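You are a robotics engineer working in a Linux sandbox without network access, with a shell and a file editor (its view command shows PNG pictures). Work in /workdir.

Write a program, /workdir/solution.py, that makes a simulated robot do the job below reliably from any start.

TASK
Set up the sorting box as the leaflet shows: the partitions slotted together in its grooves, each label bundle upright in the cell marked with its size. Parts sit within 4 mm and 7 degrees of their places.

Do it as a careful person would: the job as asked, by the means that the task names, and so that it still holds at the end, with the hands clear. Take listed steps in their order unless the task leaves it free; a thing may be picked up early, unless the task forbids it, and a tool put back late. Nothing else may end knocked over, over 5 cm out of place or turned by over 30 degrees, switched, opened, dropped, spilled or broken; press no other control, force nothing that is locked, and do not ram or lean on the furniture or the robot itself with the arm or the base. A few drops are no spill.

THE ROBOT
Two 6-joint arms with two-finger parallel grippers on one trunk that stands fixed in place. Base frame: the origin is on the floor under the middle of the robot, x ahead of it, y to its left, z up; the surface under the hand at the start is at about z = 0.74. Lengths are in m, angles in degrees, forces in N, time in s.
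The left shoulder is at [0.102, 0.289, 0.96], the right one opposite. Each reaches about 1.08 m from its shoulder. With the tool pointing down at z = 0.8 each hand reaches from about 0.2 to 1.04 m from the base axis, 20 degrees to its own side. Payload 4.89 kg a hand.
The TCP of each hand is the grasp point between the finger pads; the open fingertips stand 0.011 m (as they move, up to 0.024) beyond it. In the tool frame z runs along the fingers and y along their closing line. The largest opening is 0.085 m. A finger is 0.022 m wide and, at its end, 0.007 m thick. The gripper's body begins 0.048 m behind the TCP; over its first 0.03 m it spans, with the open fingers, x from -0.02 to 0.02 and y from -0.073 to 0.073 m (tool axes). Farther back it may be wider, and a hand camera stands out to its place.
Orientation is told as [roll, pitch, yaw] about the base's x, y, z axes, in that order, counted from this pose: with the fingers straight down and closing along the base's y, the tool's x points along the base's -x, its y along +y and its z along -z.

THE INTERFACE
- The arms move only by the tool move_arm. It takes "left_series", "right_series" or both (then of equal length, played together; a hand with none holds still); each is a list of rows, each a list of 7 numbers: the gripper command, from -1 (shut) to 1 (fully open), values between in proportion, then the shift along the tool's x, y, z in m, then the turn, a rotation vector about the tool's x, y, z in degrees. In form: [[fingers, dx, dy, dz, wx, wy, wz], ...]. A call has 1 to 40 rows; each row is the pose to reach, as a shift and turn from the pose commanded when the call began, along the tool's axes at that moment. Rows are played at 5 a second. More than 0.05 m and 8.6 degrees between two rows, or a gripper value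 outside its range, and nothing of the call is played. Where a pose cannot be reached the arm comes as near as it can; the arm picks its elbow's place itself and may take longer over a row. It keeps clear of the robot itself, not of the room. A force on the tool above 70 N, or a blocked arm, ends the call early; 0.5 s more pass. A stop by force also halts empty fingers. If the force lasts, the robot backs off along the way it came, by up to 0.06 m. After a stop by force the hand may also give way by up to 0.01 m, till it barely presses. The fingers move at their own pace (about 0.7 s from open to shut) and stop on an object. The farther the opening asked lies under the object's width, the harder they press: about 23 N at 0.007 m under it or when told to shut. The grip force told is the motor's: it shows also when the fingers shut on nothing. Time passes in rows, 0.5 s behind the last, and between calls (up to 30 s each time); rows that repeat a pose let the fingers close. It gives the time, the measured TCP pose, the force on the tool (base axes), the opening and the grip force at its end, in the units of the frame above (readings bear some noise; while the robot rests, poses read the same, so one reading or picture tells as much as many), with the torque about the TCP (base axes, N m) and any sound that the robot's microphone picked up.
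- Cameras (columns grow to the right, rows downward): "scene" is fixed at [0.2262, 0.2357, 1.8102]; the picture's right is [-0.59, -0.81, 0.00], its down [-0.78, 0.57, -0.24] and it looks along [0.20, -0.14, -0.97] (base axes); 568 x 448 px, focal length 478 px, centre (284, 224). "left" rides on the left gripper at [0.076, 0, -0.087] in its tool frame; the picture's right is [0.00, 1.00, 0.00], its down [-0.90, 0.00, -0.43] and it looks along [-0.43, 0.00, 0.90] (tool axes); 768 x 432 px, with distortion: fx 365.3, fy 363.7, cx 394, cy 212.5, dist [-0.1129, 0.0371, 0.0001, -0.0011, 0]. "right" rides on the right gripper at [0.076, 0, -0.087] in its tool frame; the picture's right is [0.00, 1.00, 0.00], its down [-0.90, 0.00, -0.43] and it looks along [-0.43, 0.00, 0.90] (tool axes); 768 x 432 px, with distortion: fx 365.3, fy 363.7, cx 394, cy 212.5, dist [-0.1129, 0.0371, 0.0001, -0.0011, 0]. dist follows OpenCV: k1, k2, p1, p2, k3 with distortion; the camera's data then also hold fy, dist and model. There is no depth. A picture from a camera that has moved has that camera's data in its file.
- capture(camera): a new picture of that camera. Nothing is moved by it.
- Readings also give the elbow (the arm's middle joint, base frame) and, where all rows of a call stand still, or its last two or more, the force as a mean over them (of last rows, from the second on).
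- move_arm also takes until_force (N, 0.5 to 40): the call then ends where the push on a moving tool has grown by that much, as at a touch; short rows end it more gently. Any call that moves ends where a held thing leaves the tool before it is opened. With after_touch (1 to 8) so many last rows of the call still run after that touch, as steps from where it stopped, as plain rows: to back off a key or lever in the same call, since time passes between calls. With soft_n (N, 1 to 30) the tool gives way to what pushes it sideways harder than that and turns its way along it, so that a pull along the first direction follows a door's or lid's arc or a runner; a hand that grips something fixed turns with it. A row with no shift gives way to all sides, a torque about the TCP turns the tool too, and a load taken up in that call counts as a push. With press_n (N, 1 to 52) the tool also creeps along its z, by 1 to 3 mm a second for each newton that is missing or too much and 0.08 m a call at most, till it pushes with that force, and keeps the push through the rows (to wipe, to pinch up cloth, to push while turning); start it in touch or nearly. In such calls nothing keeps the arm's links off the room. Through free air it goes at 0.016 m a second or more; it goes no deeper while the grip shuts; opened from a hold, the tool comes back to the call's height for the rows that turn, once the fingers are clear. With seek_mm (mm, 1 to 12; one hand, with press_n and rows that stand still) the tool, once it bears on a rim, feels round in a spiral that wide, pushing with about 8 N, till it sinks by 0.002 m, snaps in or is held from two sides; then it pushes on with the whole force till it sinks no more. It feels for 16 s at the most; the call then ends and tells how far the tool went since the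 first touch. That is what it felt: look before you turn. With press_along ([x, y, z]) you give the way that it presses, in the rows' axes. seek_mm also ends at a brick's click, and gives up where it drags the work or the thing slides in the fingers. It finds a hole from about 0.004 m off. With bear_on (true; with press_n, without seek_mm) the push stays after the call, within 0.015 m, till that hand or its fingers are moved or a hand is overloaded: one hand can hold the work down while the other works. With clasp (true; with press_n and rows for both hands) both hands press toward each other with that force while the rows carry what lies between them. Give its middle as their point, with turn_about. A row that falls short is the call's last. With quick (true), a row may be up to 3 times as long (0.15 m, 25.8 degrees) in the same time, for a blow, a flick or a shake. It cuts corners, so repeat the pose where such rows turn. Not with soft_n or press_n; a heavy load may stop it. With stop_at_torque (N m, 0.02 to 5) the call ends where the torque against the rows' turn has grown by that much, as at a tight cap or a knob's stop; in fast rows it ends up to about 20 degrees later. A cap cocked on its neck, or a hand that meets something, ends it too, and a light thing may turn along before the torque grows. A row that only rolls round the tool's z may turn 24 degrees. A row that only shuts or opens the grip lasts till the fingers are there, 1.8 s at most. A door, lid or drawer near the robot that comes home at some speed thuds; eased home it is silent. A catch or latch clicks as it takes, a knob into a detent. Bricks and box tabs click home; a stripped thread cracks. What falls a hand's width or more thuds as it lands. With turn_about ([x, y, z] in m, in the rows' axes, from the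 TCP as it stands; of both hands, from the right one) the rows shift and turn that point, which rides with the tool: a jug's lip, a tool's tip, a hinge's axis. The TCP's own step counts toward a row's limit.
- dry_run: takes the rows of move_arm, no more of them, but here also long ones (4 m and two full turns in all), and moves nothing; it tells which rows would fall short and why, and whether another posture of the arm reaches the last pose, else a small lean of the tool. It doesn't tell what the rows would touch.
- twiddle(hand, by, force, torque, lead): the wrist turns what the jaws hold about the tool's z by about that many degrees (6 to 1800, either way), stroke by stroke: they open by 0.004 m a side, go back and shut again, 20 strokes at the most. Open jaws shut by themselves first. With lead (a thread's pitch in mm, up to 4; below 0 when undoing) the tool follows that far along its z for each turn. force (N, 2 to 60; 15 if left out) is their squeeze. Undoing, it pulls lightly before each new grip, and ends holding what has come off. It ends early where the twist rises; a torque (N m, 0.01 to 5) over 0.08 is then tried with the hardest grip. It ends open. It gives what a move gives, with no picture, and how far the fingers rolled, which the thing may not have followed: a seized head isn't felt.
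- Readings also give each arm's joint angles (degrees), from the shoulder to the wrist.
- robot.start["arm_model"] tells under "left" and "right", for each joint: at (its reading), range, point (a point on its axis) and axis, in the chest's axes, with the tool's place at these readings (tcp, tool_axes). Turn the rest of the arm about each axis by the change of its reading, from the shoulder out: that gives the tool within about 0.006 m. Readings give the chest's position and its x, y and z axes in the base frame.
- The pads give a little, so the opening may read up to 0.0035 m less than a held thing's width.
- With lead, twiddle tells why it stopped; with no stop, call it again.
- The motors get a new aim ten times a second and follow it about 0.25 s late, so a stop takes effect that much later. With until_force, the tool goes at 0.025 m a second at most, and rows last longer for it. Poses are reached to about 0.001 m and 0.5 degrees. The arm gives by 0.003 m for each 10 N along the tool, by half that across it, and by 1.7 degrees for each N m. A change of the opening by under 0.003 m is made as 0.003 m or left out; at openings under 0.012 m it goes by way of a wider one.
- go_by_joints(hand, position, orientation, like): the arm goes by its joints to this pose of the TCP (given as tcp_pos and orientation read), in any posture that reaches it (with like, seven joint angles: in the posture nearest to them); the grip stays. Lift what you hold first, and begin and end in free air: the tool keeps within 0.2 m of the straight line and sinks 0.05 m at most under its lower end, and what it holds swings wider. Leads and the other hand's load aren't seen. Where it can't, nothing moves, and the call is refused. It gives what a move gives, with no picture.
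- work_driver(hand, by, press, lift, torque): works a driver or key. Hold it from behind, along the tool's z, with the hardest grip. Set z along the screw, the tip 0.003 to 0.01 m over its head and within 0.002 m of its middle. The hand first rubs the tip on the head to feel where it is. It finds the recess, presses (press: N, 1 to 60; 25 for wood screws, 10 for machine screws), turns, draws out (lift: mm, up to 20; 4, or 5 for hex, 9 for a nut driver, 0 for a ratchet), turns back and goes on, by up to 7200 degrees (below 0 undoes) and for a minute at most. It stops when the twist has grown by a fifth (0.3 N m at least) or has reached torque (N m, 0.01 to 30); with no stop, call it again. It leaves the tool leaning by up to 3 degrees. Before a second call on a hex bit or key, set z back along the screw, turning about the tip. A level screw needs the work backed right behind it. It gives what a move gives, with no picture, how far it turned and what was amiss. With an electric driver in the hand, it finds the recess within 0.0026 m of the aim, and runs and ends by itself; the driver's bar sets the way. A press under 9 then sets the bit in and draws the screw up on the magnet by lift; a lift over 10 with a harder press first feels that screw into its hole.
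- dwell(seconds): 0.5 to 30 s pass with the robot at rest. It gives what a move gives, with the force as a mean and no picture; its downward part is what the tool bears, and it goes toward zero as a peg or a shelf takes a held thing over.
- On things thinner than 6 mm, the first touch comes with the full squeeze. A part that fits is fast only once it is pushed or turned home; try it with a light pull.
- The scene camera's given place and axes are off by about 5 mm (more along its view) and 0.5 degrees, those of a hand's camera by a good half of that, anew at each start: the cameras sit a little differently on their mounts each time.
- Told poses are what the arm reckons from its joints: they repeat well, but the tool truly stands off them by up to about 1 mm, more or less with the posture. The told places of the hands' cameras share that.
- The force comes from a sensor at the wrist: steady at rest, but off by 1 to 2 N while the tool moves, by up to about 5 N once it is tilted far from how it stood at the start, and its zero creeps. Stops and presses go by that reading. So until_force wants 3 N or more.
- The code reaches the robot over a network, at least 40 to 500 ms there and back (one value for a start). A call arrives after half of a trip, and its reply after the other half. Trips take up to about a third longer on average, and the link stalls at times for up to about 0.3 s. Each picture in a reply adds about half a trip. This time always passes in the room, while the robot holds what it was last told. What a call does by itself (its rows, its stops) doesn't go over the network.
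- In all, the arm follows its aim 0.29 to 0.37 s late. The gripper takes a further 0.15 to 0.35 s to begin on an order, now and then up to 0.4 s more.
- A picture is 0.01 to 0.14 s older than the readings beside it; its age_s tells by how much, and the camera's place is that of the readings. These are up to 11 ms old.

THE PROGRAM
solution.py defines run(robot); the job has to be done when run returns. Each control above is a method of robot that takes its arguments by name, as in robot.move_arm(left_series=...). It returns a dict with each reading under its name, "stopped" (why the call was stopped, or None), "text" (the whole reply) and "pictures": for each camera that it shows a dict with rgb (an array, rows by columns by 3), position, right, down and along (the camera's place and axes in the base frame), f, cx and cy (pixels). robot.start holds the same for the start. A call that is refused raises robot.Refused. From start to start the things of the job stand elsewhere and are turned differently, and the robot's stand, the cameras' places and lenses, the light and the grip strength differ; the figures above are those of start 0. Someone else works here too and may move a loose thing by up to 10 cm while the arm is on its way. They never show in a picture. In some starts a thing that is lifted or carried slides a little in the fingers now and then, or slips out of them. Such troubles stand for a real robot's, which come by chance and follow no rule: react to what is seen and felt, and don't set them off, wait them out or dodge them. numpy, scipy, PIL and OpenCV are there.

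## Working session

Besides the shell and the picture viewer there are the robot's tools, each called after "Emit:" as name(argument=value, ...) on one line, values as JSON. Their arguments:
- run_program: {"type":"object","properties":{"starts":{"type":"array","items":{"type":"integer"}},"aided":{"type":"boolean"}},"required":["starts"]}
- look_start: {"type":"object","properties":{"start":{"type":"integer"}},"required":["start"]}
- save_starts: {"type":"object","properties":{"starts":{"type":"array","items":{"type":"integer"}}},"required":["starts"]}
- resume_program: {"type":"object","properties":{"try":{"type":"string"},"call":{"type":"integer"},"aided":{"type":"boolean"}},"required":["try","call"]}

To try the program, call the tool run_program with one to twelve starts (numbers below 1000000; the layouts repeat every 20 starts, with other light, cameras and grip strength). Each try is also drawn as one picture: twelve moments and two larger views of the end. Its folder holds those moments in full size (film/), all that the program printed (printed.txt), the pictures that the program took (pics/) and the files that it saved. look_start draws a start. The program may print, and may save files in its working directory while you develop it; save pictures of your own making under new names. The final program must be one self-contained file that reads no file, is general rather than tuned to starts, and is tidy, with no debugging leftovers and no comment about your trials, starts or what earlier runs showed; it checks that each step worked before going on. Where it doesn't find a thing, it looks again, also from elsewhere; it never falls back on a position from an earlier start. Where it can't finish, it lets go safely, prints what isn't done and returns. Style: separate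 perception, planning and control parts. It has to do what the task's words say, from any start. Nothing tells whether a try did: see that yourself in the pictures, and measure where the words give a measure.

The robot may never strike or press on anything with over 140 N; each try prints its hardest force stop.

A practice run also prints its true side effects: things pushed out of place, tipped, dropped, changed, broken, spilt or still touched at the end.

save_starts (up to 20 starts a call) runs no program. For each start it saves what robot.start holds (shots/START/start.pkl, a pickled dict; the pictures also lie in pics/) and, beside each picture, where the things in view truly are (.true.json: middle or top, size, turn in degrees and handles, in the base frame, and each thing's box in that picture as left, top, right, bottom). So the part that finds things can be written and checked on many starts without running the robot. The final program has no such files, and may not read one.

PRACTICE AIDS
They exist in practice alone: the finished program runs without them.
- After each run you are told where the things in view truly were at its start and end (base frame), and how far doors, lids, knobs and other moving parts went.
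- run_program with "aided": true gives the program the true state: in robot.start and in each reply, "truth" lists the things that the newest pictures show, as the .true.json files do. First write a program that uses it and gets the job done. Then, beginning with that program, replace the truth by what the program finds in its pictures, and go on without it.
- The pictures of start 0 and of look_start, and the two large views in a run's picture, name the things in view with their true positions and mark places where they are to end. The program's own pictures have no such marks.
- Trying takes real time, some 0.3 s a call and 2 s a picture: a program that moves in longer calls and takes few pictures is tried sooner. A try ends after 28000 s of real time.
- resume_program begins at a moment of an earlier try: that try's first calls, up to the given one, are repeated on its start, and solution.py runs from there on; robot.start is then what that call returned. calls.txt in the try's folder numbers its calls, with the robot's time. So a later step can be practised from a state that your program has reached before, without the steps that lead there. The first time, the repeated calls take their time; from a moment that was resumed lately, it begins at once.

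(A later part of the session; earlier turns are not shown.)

View /workdir/tmp/a.png

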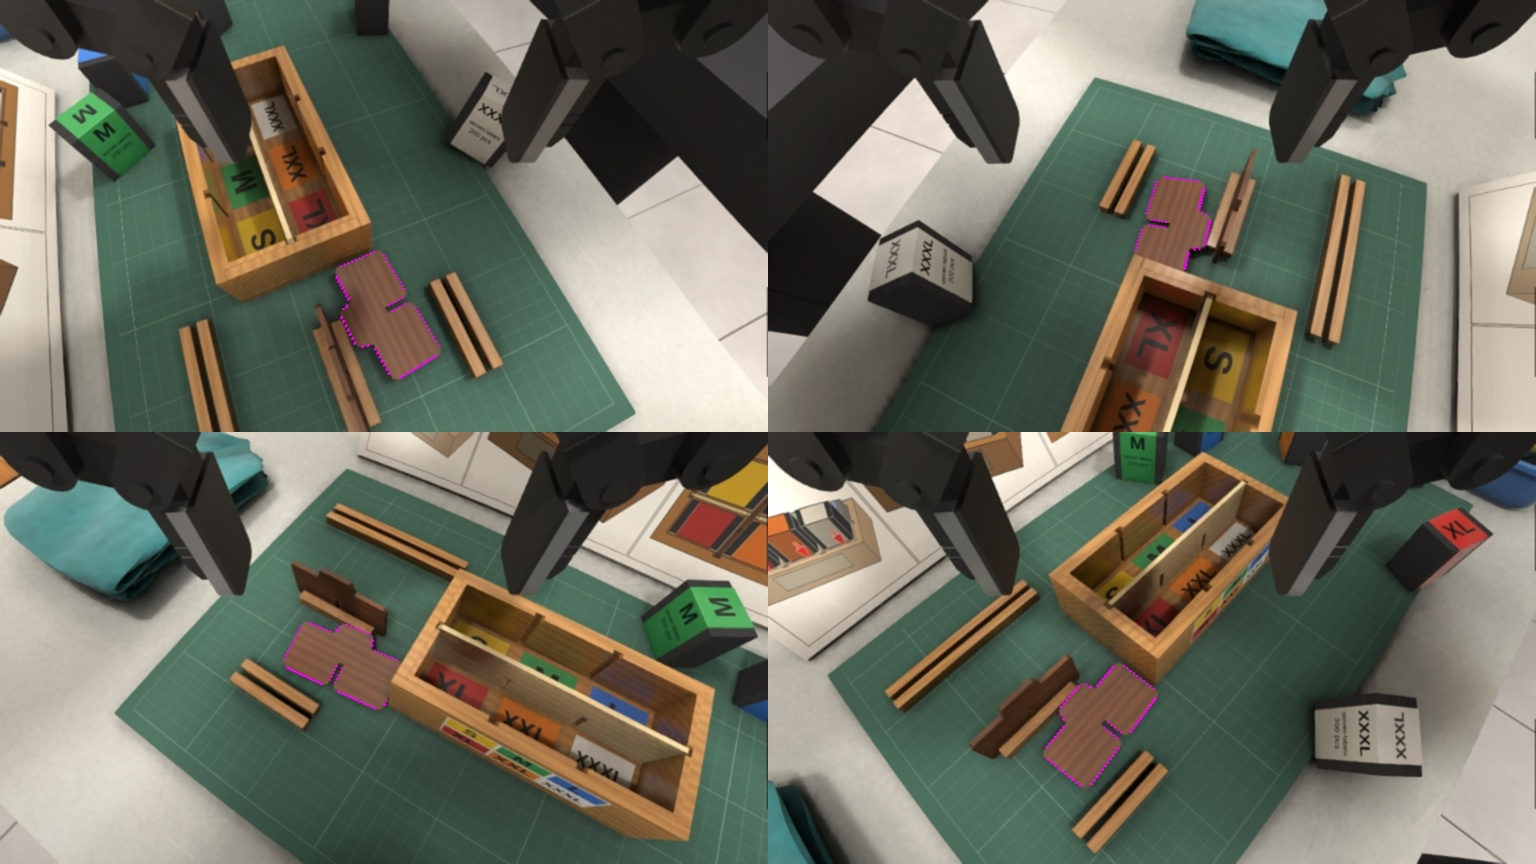

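```bash
cd /workdir; cat dev/common.py; cat dev/par.sh; cat dev/t16.py | head -60; cat dev/t17.py; grep -h "search long" runs/0{14,15,16,17,18,19,20}_*/log.txt | awk '$1<60{print $4}' | sort | uniq -c | tr '\n' ' '; echo;  grep -h "search .* cross" runs/0{14,15,16,17,18,19,20}_*/log.txt | awk '$1<60{print $6}' | sort | uniq -c | tr '\n' ' '
```

```text
import sys,glob,pickle,time,os
os.chdir('/workdir')
exec(''.join(open(f).read() for f in sorted(glob.glob('/workdir/src/[0-9]*.py'))),globals())
np.set_printoptions(precision=2,suppress=True,linewidth=200)
DOWN_=np.diag([-1.,1,-1])
def toolpose(d,side='left'): return pose(d[side+'_tcp_pos'],Rotation.from_euler('xyz',d[side+'_orientation'],degrees=True).as_matrix()@DOWN_)
def load_survey(path,cam=None):
    S=pickle.load(open(path,'rb')); cam=cam or Camera()
    views=[View(d['pic'],cam,[(toolpose(d),gripper_blocks(min(d['left_opening'],0.085)))]) for d in S]
    T={}
    for d in S:
        for t in d['truth']:
            if 'centre' in t and 'yaw' in t: T[(t['name'],tuple(np.round(t['centre'],2)))]=t
    return views,list(T.values()),cam
def draw(view,things,scale=2,others=(),crop=None):
    im=cv2.resize(np.clip(view.image,0,255).astype(np.uint8)[:,:,::-1],None,fx=scale,fy=scale,interpolation=cv2.INTER_CUBIC)
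    for t in things:
        if t.pose is None: continue
        seen,p,_=visible_edges(view,t,[o for o in [*things,*others] if o.pose is not None])
        for u in view.project(p): cv2.circle(im,tuple(np.round(((u+0.5)*scale-0.5)*16).astype(int)),int(12),(255,0,255),-1,cv2.LINE_AA,4)
    return im[::-1,::-1].copy()
import json
def load_run(path,cams=None):
    """-> dict call number -> View"""
    cams=cams or {'left':Camera(),'right':Camera()}; out={}
    class Lazy(dict):
        def __missing__(s,n):
            c=caps[n]; f=sorted((g[:-5] for g in glob.glob(path+'/pics/*.json') if '/000_' not in g and 'true' not in g),key=lambda g:int(g.split('/')[-1].split('_')[0]))[list(caps).index(n)]
            pic=json.load(open(f+'.json')); pic['rgb']=cv2.imread(f+'.png')[:,:,::-1]
            s[n]=View(pic,cams[c['side']],[(p,gripper_blocks(o)) for p,o in c['hands']]); s[n].tool=c['hands'][0][0]; return s[n]
    caps={c['n']:c for c in pickle.load(open(path+'/caps.pkl','rb'))}
    return Lazy(),list(caps),cams
def tw(p):
    t=to_twist(p); return "%s %s"%(t[:3]*1e3,np.degrees(t[3:]))
#!/bin/bash
export OMP_NUM_THREADS=1 OPENBLAS_NUM_THREADS=1
k=$1; f=$2; shift 2
python dev/t15.py $k "$f" 0 2 "$@" > tmp/o0.txt 2>&1 & python dev/t15.py $k "$f" 1 2 "$@" > tmp/o1.txt 2>&1; wait; sort -k1,1 -k2,2n tmp/o0.txt tmp/o1.txt
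__name__='x'
exec(open('/workdir/dev/crop.py').read())
for run_ in sys.argv[1:]:
    F,build=load_fits(run_)
    for f in F:
        if f['kind']!='follow' or 'partition' not in f['name'] or f['rest'][0][1]<0.3e-3 or f['q']<0.6: continue
        views,thing,old,others=build(f)
        box=[o for o in others if o.name=='box'][0]; part=[p for p in parts_in_order() if p.name==f['name']][0]
        seat=min(box.pose@part.seat,half_turned(box.pose@part.seat),key=lambda p:gap(p,old.pose)[1]); d,a=gap(seat,old.pose)
        nin=sum(np.linalg.norm((o.middle-box.middle)[:2])<0.07 for o in others)-1
        if d>0.004 or a>6 or nin>[p.name for p in parts_in_order()].index(f['name']): continue
        found,q=follow(views,thing,others,*f['rest']); t0=time.time(); alt,q2=search_stuck(views,found,others)
        print(run_[5:],f['t'],f['name'][:10],len(views),'old %.2f new %.2f stuck %.2f'%(f['q'],q,q2),tw(inverse(found.pose)@alt.pose),'%.1fs'%(time.time()-t0))
# planner on the recorded states of fallen partitions: t17.py i n runs...
__name__='x'
exec(open('/workdir/dev/common.py').read())
def scenes(run_):
    V,ns,cams=load_run(run_); last=None
    for st in pickle.load(open(run_+'/states.pkl','rb')):
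        sc=Scene(); sc.box.pose=st['box']
        for p,q in zip(sc.parts,st['parts']): p.pose=q
        sc.holders=[Thing('holder',HOLDERS[LONG if l else CROSS],p) for l,p in st['holders']]
        part=[p for p in sc.parts if p.name==st['part']][0]
        key=(part.name,part.middle)
        if last and last[0]==key[0] and np.linalg.norm(last[1]-key[1])<0.004: continue
        last=key
        def load(st=st,sc=sc):
            for n,p,h,g in st['overview']:
                v=V[n]; v.pose=p; v.hands=h; v.camera.gains=g; sc.overview.append(v)
        yield st['t'],sc,part,load
def desc(part,m):
    if not m: return None
    g=m.grasp; tool=part.pose@inverse(g.hold); tip=apply(inverse(g.hold),Z*fingertip(g.width))
    return 'w%d/%d c%.1f tip%s lean%d%s'%(round(g.width*1e3),round(g.opening*1e3),g.cost,np.round(tip*1e3).astype(int).tolist(),angle_between(tool[:3,2],-Z),' rest' if m.rest is not None else '')
if 'NOMAIN' not in os.environ:
  k=0
  for run_ in sys.argv[3:]:
    for t,sc,part,load in scenes(run_):
        if part.is_bundle or any(gap(h.pose,part.pose)[0]<0.005 for h in sc.holders): continue
        k+=1
        if k%int(sys.argv[2])!=int(sys.argv[1]): continue
        load(); t0=time.time(); P={s:Planner(sc,s,lambda t:True,collections.defaultdict(list)) for s in ('left','right')}
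        l=P['left'].move(part); r=P['right'].move(part)
        a=(not r or r.grasp.cost>6) and not l and (P['left'].move_aside(part) or P['right'].move_aside(part))
        print(run_[5:8]+run_[14:],'%.0f'%t,part.name[:5],np.round((part.middle-sc.box.pose[:3,3])*1e3).astype(int).tolist(),'up',np.round(part.pose[2,:3],1).tolist(),'L',desc(part,l),'R',desc(part,r),'A',desc(part,a),'%.0fs'%(time.time()-t0),flush=True)
     47 partition 
      1 q0.83       3 q0.84       5 q0.85       4 q0.86       1 q0.87       2 q0.88       7 q0.89       5 q0.90       7 q0.91       8 q0.92      19 q0.93       6 q0.94       7 q0.95       8 q0.96       4 q0.97       1 q0.98       3 q0.99       1 q1.01 
```

```bash
cd /workdir && wc -l src/*.py && cat dev/build.sh
```

```text
  160 src/10_geometry.py
  220 src/20_models.py
  222 src/30_view.py
  214 src/35_search.py
  187 src/38_scene.py
  331 src/40_plan.py
  147 src/50_control.py
  150 src/55_lookout.py
  261 src/60_job.py
 1892 total
#!/bin/bash
# build.sh [final | "python dict of sabotage settings"]
cd /workdir; cat src/[0-9]*.py > solution.py
if [ "$1" != final ]; then cat dev/debug.py >> solution.py; [ -n "$1" ] && echo "_SAB.update($1)" >> solution.py; fi
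python -c "import ast;ast.parse(open('solution.py').read())"
```

```bash
cd /workdir && cat src/10_geometry.py src/20_models.py
```

```text
"""Sets up the label sorting box: partitions into the grooves, label bundles into their cells.

Parts of this file: geometry, models of the things, perception, planning, control, the job.
Poses are 4 x 4 matrices, lengths are in metres and angles in degrees unless said otherwise.
"""
import collections
import contextlib
import functools
import itertools

import cv2
import numpy as np
from scipy.spatial.transform import Rotation

MM = 1e-3
X, Y, Z = np.eye(3)
TOOL_DOWN = np.diag([-1.0, 1.0, -1.0])


# ======================================================================================
# Geometry
# ======================================================================================

def turn(axis, degrees):
    return Rotation.from_rotvec(np.multiply(axis, degrees), degrees=True).as_matrix()


def pose(position=(0, 0, 0), rotation=np.eye(3)):
    result = np.eye(4)
    result[:3, :3], result[:3, 3] = rotation, position
    return result


def inverse(p):
    return pose(-p[:3, :3].T @ p[:3, 3], p[:3, :3].T)


def apply(p, points):
    return np.asarray(points) @ p[:3, :3].T + p[:3, 3]


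def shifted(p, shift):
    """The pose moved along the base axes."""
    return pose(p[:3, 3] + shift, p[:3, :3])


def raised(p, height):
    return shifted(p, Z * height)


def backed(tool, distance):
    """The tool pose drawn back along the fingers."""
    return tool @ pose(-Z * distance)


def half_turned(p):
    return p @ pose(rotation=turn(Z, 180))


def to_twist(p):
    """Shift and rotation vector (radians) of a pose."""
    return np.r_[p[:3, 3], Rotation.from_matrix(p[:3, :3]).as_rotvec()]


def from_twist(twist):
    return pose(twist[:3], Rotation.from_rotvec(twist[3:]).as_matrix())


def gap(a, b):
    """Distance and angle between two poses."""
    twist = to_twist(inverse(a) @ b)
    return np.linalg.norm(twist[:3]), np.degrees(np.linalg.norm(twist[3:]))


def unit(vectors):
    return vectors / (np.linalg.norm(vectors, axis=-1, keepdims=True) + 1e-12)


def angle_between(a, b):
    return np.degrees(np.arccos(np.clip(unit(a) @ unit(b), -1, 1)))


def heading(vector):
    return np.degrees(np.arctan2(vector[1], vector[0]))


def wrapped(degrees):
    return (degrees + 180) % 360 - 180


def tool_rotation(yaw, pitch=0):
    return turn(Z, yaw) @ turn(Y, pitch) @ TOOL_DOWN


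def lean_and_yaw(tool):
    """A tool pose's lean from straight down, as a rotation vector, and its yaw before leaning."""
    lean = unit(np.cross(-Z, tool[:3, 2])) * angle_between(-Z, tool[:3, 2])
    return lean, heading(turn(lean, 1).T @ -tool[:3, 0])


def spread(millimetres, degrees):
    """Standard deviations of a twist."""
    return np.r_[np.broadcast_to(millimetres, 3) * MM, np.radians(np.broadcast_to(degrees, 3))]


def square(centre, half):
    """An area as its low and its high x and y."""
    return np.array([np.subtract(centre[:2], half), np.add(centre[:2], half)])


def grid(area, step):
    """Places (x, y) all over an area, in rows and columns."""
    return np.stack(np.meshgrid(*(np.arange(low, high, step) for low, high in zip(*area)), indexing="ij"), -1)


def block(xs, ys, zs):
    """A cuboid as its low and its high corner, from its spans in millimetres."""
    return np.sort(np.array([xs, ys, zs], float).T, axis=0) * MM


def corners(cuboid):
    return np.array(list(itertools.product(*cuboid.T)))


def first_hit(frame, blocks, eye, targets, grow=0.0):
    """How far along the way from the eye to each target a block is met (1 is the target)."""
    local = inverse(frame)
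    start = apply(local, eye)
    way = apply(local, targets) - start
    way[np.abs(way) < 1e-9] = 1e-9
    nearest = np.full(way.shape[:-1], np.inf)
    for low, high in blocks:
        a, b = (low - grow - start) / way, (high + grow - start) / way
        enter, leave = np.minimum(a, b).max(-1), np.maximum(a, b).min(-1)
        nearest = np.where((enter < leave) & (enter > 0), np.minimum(nearest, enter), nearest)
    return nearest


def distance_to(frame, blocks, points):
    """Signed distance of each point from the nearest block."""
    local = apply(inverse(frame), points)
    nearest = np.full(local.shape[:-1], np.inf)
    for low, high in blocks:
        outside = np.maximum(low - local, local - high)
        signed = np.linalg.norm(np.maximum(outside, 0), axis=-1) + np.minimum(outside.max(-1), 0)
        nearest = np.minimum(nearest, signed)
    return nearest


def skin(blocks, step):
    """Points on the faces of the blocks, at most a step apart."""
    points = []
    for low, high in blocks:
        counts = np.ceil((high - low) / step).astype(int) + 1
        index = np.indices(counts).reshape(3, -1).T
        on_face = ((index == 0) | (index == counts - 1)).any(1)
        points.append(low + (high - low) * index[on_face] / (counts - 1))
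    return np.vstack(points)


# ======================================================================================
# Models of the things (given in millimetres)
# ======================================================================================

SIZES = {"S": "yellow", "M": "green", "L": "blue", "XL": "red", "XXL": "orange", "XXXL": "white"}
CELLS = dict(zip(SIZES, [(x, y) for y in (18, -18) for x in (-48, 0, 48)]))
# Ranges of hue (degrees), saturation and brightness under white light.
COLOUR_RANGES = {
    "yellow": ((41, 53), (0.48, 1), (30, 999)), "green": ((124, 142), (0.34, 1), (22, 999)),
    "blue": ((207, 227), (0.42, 1), (25, 999)), "red": ((-7, 12), (0.42, 1), (25, 999)),
    "orange": ((22, 32), (0.64, 1), (35, 999)), "white": ((-999, 999), (0, 0.15), (80, 999)),
    "black": ((-999, 999), (0, 0.16), (0, 62)), "wood": ((19, 38), (0.27, 0.62), (45, 999)),
    "pale wood": ((35, 46), (0.17, 0.48), (55, 999)), "dark wood": ((13, 24), (0.24, 0.7), (22, 135)),
    "mat": ((151, 169), (0.2, 0.42), (20, 999)), "table": ((-999, 999), (0, 0.17), (68, 999))}
COLOURS = list(COLOUR_RANGES)
# Width and strokes of the printed letters, for a height of 1.
LETTERS = {
    "S": (0.97, [[(0.77, 0.75), (0.67, 0.89), (0.48, 0.93), (0.28, 0.89), (0.19, 0.74), (0.29, 0.6),
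                  (0.68, 0.45), (0.81, 0.29), (0.71, 0.12), (0.48, 0.07), (0.25, 0.11), (0.14, 0.26)]]),
    "M": (1.21, [[(0.19, 0.05), (0.2, 0.92), (0.3, 0.92), (0.6, 0.08), (0.91, 0.92), (1.01, 0.92),
                  (1.02, 0.05)]]),
    "L": (0.89, [[(0.2, 0.95), (0.2, 0.08), (0.78, 0.08)]]),
    "X": (0.97, [[(0.14, 0.05), (0.8, 0.95)], [(0.17, 0.95), (0.83, 0.05)]])}
FLOOR, RIM = 12 * MM, 46 * MM
CROSS_GROOVES = (-24 * MM, 24 * MM)
BUNDLE_HALF = np.array([21, 15, 24]) * MM
PLATE, PLATE_HEIGHT = 3 * MM, 34 * MM
TABLE_HEIGHT, BOARD_THICKNESS, RAIL_HEIGHT = 0.74, 9 * MM, 8 * MM


class Shape:
    """What a thing is made of: solid blocks, visible edges and coloured patches.

    rests are the rotations in which it can lie on a level surface; with only one, it never tips.
    """

    def __init__(self, blocks, lines, patches, rests, prints=()):
        self.blocks, self.lines, self.patches, self.rests, self.prints = blocks, lines, patches, rests, prints
        self.play = spread(5, (10, 10, 8)) if len(rests) > 1 else spread((5, 5, 0.5), (0.1, 0.1, 8))
        self.corners = np.vstack([corners(b) for b in blocks])
        self.middle = (self.corners.min(0) + self.corners.max(0)) / 2
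        self.skin = skin(blocks, 5 * MM)
        points, tangents = [], []
        for a, b in np.array(lines, float) * MM:
            count = max(1, int(np.linalg.norm(b - a) / (2.5 * MM)) - 1)
            points += [a + (b - a) * (k + 1) / (count + 1) for k in range(count)]
            tangents += [unit(b - a)] * count
        self.edge_points, self.edge_tangents = np.array(points), np.array(tangents)
        self.spots = np.vstack([spots for spots, _, _ in patches])
        self.spot_normals = np.vstack([[normal] * len(spots) for spots, normal, _ in patches])
        self.spot_colours = np.hstack([[COLOURS.index(colour)] * len(spots)
                                       for spots, _, colour in patches])
        self.main_colours = np.flatnonzero(np.bincount(self.spot_colours) > len(self.spots) / 4)


def patch(xs, ys, zs, normal, colour):
    return np.array(list(itertools.product(xs, ys, zs)), float) * MM, normal, colour


def lettering(text, height, middle, right, up):
    """Text printed on a face: points on the face, its normal, and the ink there with a mean of 0."""
    starts = np.cumsum([0] + [LETTERS[letter][0] for letter in text])
    scale = min(height, 25 / starts[-1])
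    strokes = [(np.add(stroke, (start - starts[-1] / 2, -0.5)) * scale + (14, 8)) * 8
               for letter, start in zip(text, starts) for stroke in LETTERS[letter][1]]
    canvas = cv2.polylines(np.zeros((129, 225), np.float32), [np.int32(s + 0.5) for s in strokes], False, 1,
                           int(1.6 * scale))
    ink = cv2.GaussianBlur(canvas, (0, 0), 5)[::4, 8:-8:4]
    rows, columns = np.indices(ink.shape).reshape(2, -1, 1) / 2
    points = (middle + (columns - 13) * right + (rows - 8) * up) * MM
    return points, np.cross(right, up), unit((ink - ink.mean()).ravel())


def loop(points):
    return list(zip(points, points[1:] + points[:1]))


def rectangle(x, y, half_x, half_y, z):
    return loop([(x + a * half_x, y + b * half_y, z) for a, b in ((1, 1), (-1, 1), (-1, -1), (1, -1))])


def box_shape():
    """Origin in the middle of the underside, x along the rows from S to L."""
    blocks = [block((-79.5, 79.5), (-43.5, 43.5), (0, 12))]
    lines = rectangle(0, 0, 79.5, 43.5, 46) + rectangle(0, 0, 79.5, 43.5, 0)
    patches = []
    for s in (-1, 1):
        blocks += [block((-79.5, 79.5), (s * 34.5, s * 43.5), (0, 46)),
                   block((s * 70.5, s * 79.5), (-43.5, 43.5), (0, 46))]
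        lines += [((s * 79.5, y, 0), (s * 79.5, y, 46)) for y in (-43.5, 43.5)]
        lines += [((x - 20, s * 34.5, 46), (x + 20, s * 34.5, 46)) for x in (-48, 0, 48)]
        lines += [((s * 70.5, y - 14, 46), (s * 70.5, y + 14, 46)) for y in (-18, 18)]
        patches += [patch(np.linspace(-76, 76, 14), [s * 40], [46], Z, "wood"),
                    patch([s * 76], np.linspace(-28, 28, 6), [46], Z, "wood")]
    for size, (x, y) in CELLS.items():
        lines += rectangle(x, y, 19, 13, 12.3)
        patches += [patch([x - 15, x - 5, x + 5, x + 15], [y - 10, y + 10], [12.3], Z, SIZES[size])]
    return Shape(blocks, lines, patches, [turn(Z, 0)])


def bundle_shape(size, colour):
    """Origin in the middle, z towards the lettered top, x across the coloured band."""
    lines, patches = [], []
    for x in (-21, -15.1, 15.1, 21):
        y, z = (14.7, 23.7) if abs(x) == 21 else (15, 24)
        lines += loop([(x, y, z), (x, -y, z), (x, -y, -z), (x, y, -z)])
    for a, b in itertools.product((-1, 1), repeat=2):
        lines += [((-15, a * 15, b * 24), (15, a * 15, b * 24))]
    for s in (-1, 1):
        patches += [patch([-12, 0, 12], [-12, 12], [s * 24], s * Z, colour),
                    patch([-13, 13], [-7, 7], [s * 24], s * Z, colour),
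                    patch([-18, 18], [-12, -4, 4, 12], [s * 24], s * Z, "black"),
                    patch([-12, 0, 12], [s * 15], [-21.5, -9, 9, 22], s * Y, colour),
                    patch([-18, 18], [s * 15], [-21, -10, 0, 10, 21], s * Y, "black"),
                    patch([s * 21], [-12, 0, 12], [-21, -7, 7, 21], s * X, "black")]
    rests = [turn(X, 0), turn(X, 90), turn(Y, 90)]
    prints = [lettering(size, 13, Z * 24, X, Y)]
    prints += [lettering(size, 10.7, s * Y * 15 + Z * 15, -s * X, Z) for s in (-1, 1)]
    return Shape([block((-21, 21), (-15, 15), (-24, 24))], lines, patches, rests, prints)


def partition_shape(half_outline, blocks, colour, patches):
    """Origin in the middle of the lower edge, x along it, z up; the outline is mirrored in x."""
    outline = half_outline + [(-x, z) for x, z in reversed(half_outline)]
    lines, sides = [], []
    for s in (-1, 1):
        lines += [line for line in loop([(x, s * 1.5, z) for x, z in outline])
                  if np.linalg.norm(np.subtract(*line)) > 6]
        sides += [patch(xs, [s * 1.5], zs, s * Y, colour) for xs, zs in patches]
    tops = [patch(xs, [0], [max(zs) + 2], Z, colour) for xs, zs in patches]
    return Shape(blocks, lines, sides + tops, [turn(X, 0), turn(X, 90), turn(X, -90)])


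def holder_shape(half):
    """The two rails between which a partition stands at first."""
    blocks = [block((-half, half), (s * 2, s * 9), (0, 8)) for s in (-1, 1)]
    lines = rectangle(0, 0, half, 9, 8) + rectangle(0, 0, half, 9, 0)
    tops = patch(np.linspace(3 - half, half - 3, 8), [-5.5, 5.5], [8], Z, "wood")
    return Shape(blocks, lines, [tops], [turn(Z, 0)])


def racked_shape(plate, holder):
    """A partition together with its holder."""
    showing = [(spots[spots[:, 2] > RAIL_HEIGHT], *rest) for spots, *rest in plate.patches]
    return Shape(plate.blocks + holder.blocks, plate.lines + holder.lines, showing + holder.patches,
                 holder.rests)


BOX = box_shape()
BUNDLES = {size: bundle_shape(size, colour) for size, colour in SIZES.items()}
LONG = partition_shape(
    [(20, 34), (22, 32), (22, 17), (26, 17), (26, 32), (28, 34), (70.5, 34), (73, 31.5), (73, 2),
     (71, 0)],
    [block((-73, 73), (-1.5, 1.5), (0, 34))], "pale wood",
    [([-70, -58, -45, -32, -16, -5, 5, 16, 32, 45, 58, 70], [3, 13, 23, 32])])
CROSS = partition_shape(
    [(11, 43), (14, 34), (34.5, 34), (37, 31.5), (37, 2), (35, 0), (4, 0), (2, 2), (2, 17)],
    [block((-37, 37), (-1.5, 1.5), (0, 34)), block((-12.5, 12.5), (-1.5, 1.5), (34, 43))],
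    "dark wood", [([-34, -26, -18, 18, 26, 34], [3, 13, 23, 32]), ([-8, 8], [13, 27, 41])])
HOLDERS = {LONG: holder_shape(60), CROSS: holder_shape(30.5)}
RACKED = {plate: racked_shape(plate, holder) for plate, holder in HOLDERS.items()}

FULL_OPENING = 85 * MM
CAMERA_IN_TOOL = np.array([76, 0, -87]) * MM


def fingertip(opening):
    """How far the fingertips stand beyond the TCP; they swing forward as they close."""
    return np.sqrt(0.0575 ** 2 - (0.037 - (FULL_OPENING - opening) / 2) ** 2) - 0.033


def gripper_blocks(opening):
    """The hand in its tool frame: pads first, then links, palm, wrist and camera."""
    inner, tip = opening / 2 / MM, fingertip(opening) / MM
    blocks = [block((-11, 11), (s * inner, s * (inner + 7)), (tip - 38, tip)) for s in (-1, 1)]
    for s in (-1, 1):
        blocks += [block((-8, 8), (s * (inner + 7), s * (inner + 13)), (tip - 38, tip - 6)),
                   block((-19, 19), (s * inner, s * (inner + 16)), (tip - 48, tip - 37)),
                   block((-14, 14), (s * inner, s * (inner + 32)), (tip - 58, tip - 43)),
                   block((-19, 19), (s * 0.6 * inner, s * (52 + inner / 2)), (-92, tip - 56))]
    return blocks + [block((-20, 20), (-42, 42), (-103, -48)), block((-56, -30), (-18, 18), (-122, -85)),
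                     block((-38, 38), (-38, 38), (-190, -103)), block((64, 98), (-16, 16), (-117, -84))]


class Thing:
    """A shape at a place. A part also has a seat: its pose in the finished box, in the box's axes.

    The pose is None while it is not known. While a hand holds the part, it is where it was taken.
    """

    def __init__(self, name, shape, place=None, seat=None):
        self.name, self.shape, self.pose, self.seat = name, shape, place, seat
        self.held = False

    @property
    def is_bundle(self):
        return self.shape in BUNDLES.values()

    @property
    def middle(self):
        return apply(self.pose, self.shape.middle)

    @property
    def solid(self):
        return self.pose, self.shape.blocks

    def at(self, place):
        return Thing(self.name, self.shape, place, self.seat)


def parts_in_order():
    """The parts in the order of the leaflet."""
    parts = [Thing("long partition", LONG, seat=pose(Z * FLOOR))]
    parts += [Thing(f"{name} cross partition", CROSS, seat=pose((x, 0, FLOOR), turn(Z, 90)))
              for name, x in zip(("left", "right"), CROSS_GROOVES)]
    parts += [Thing(f"bundle {size}", BUNDLES[size], seat=pose((x * MM, y * MM, FLOOR + BUNDLE_HALF[2])))
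              for size, (x, y) in CELLS.items()]
    return parts
```

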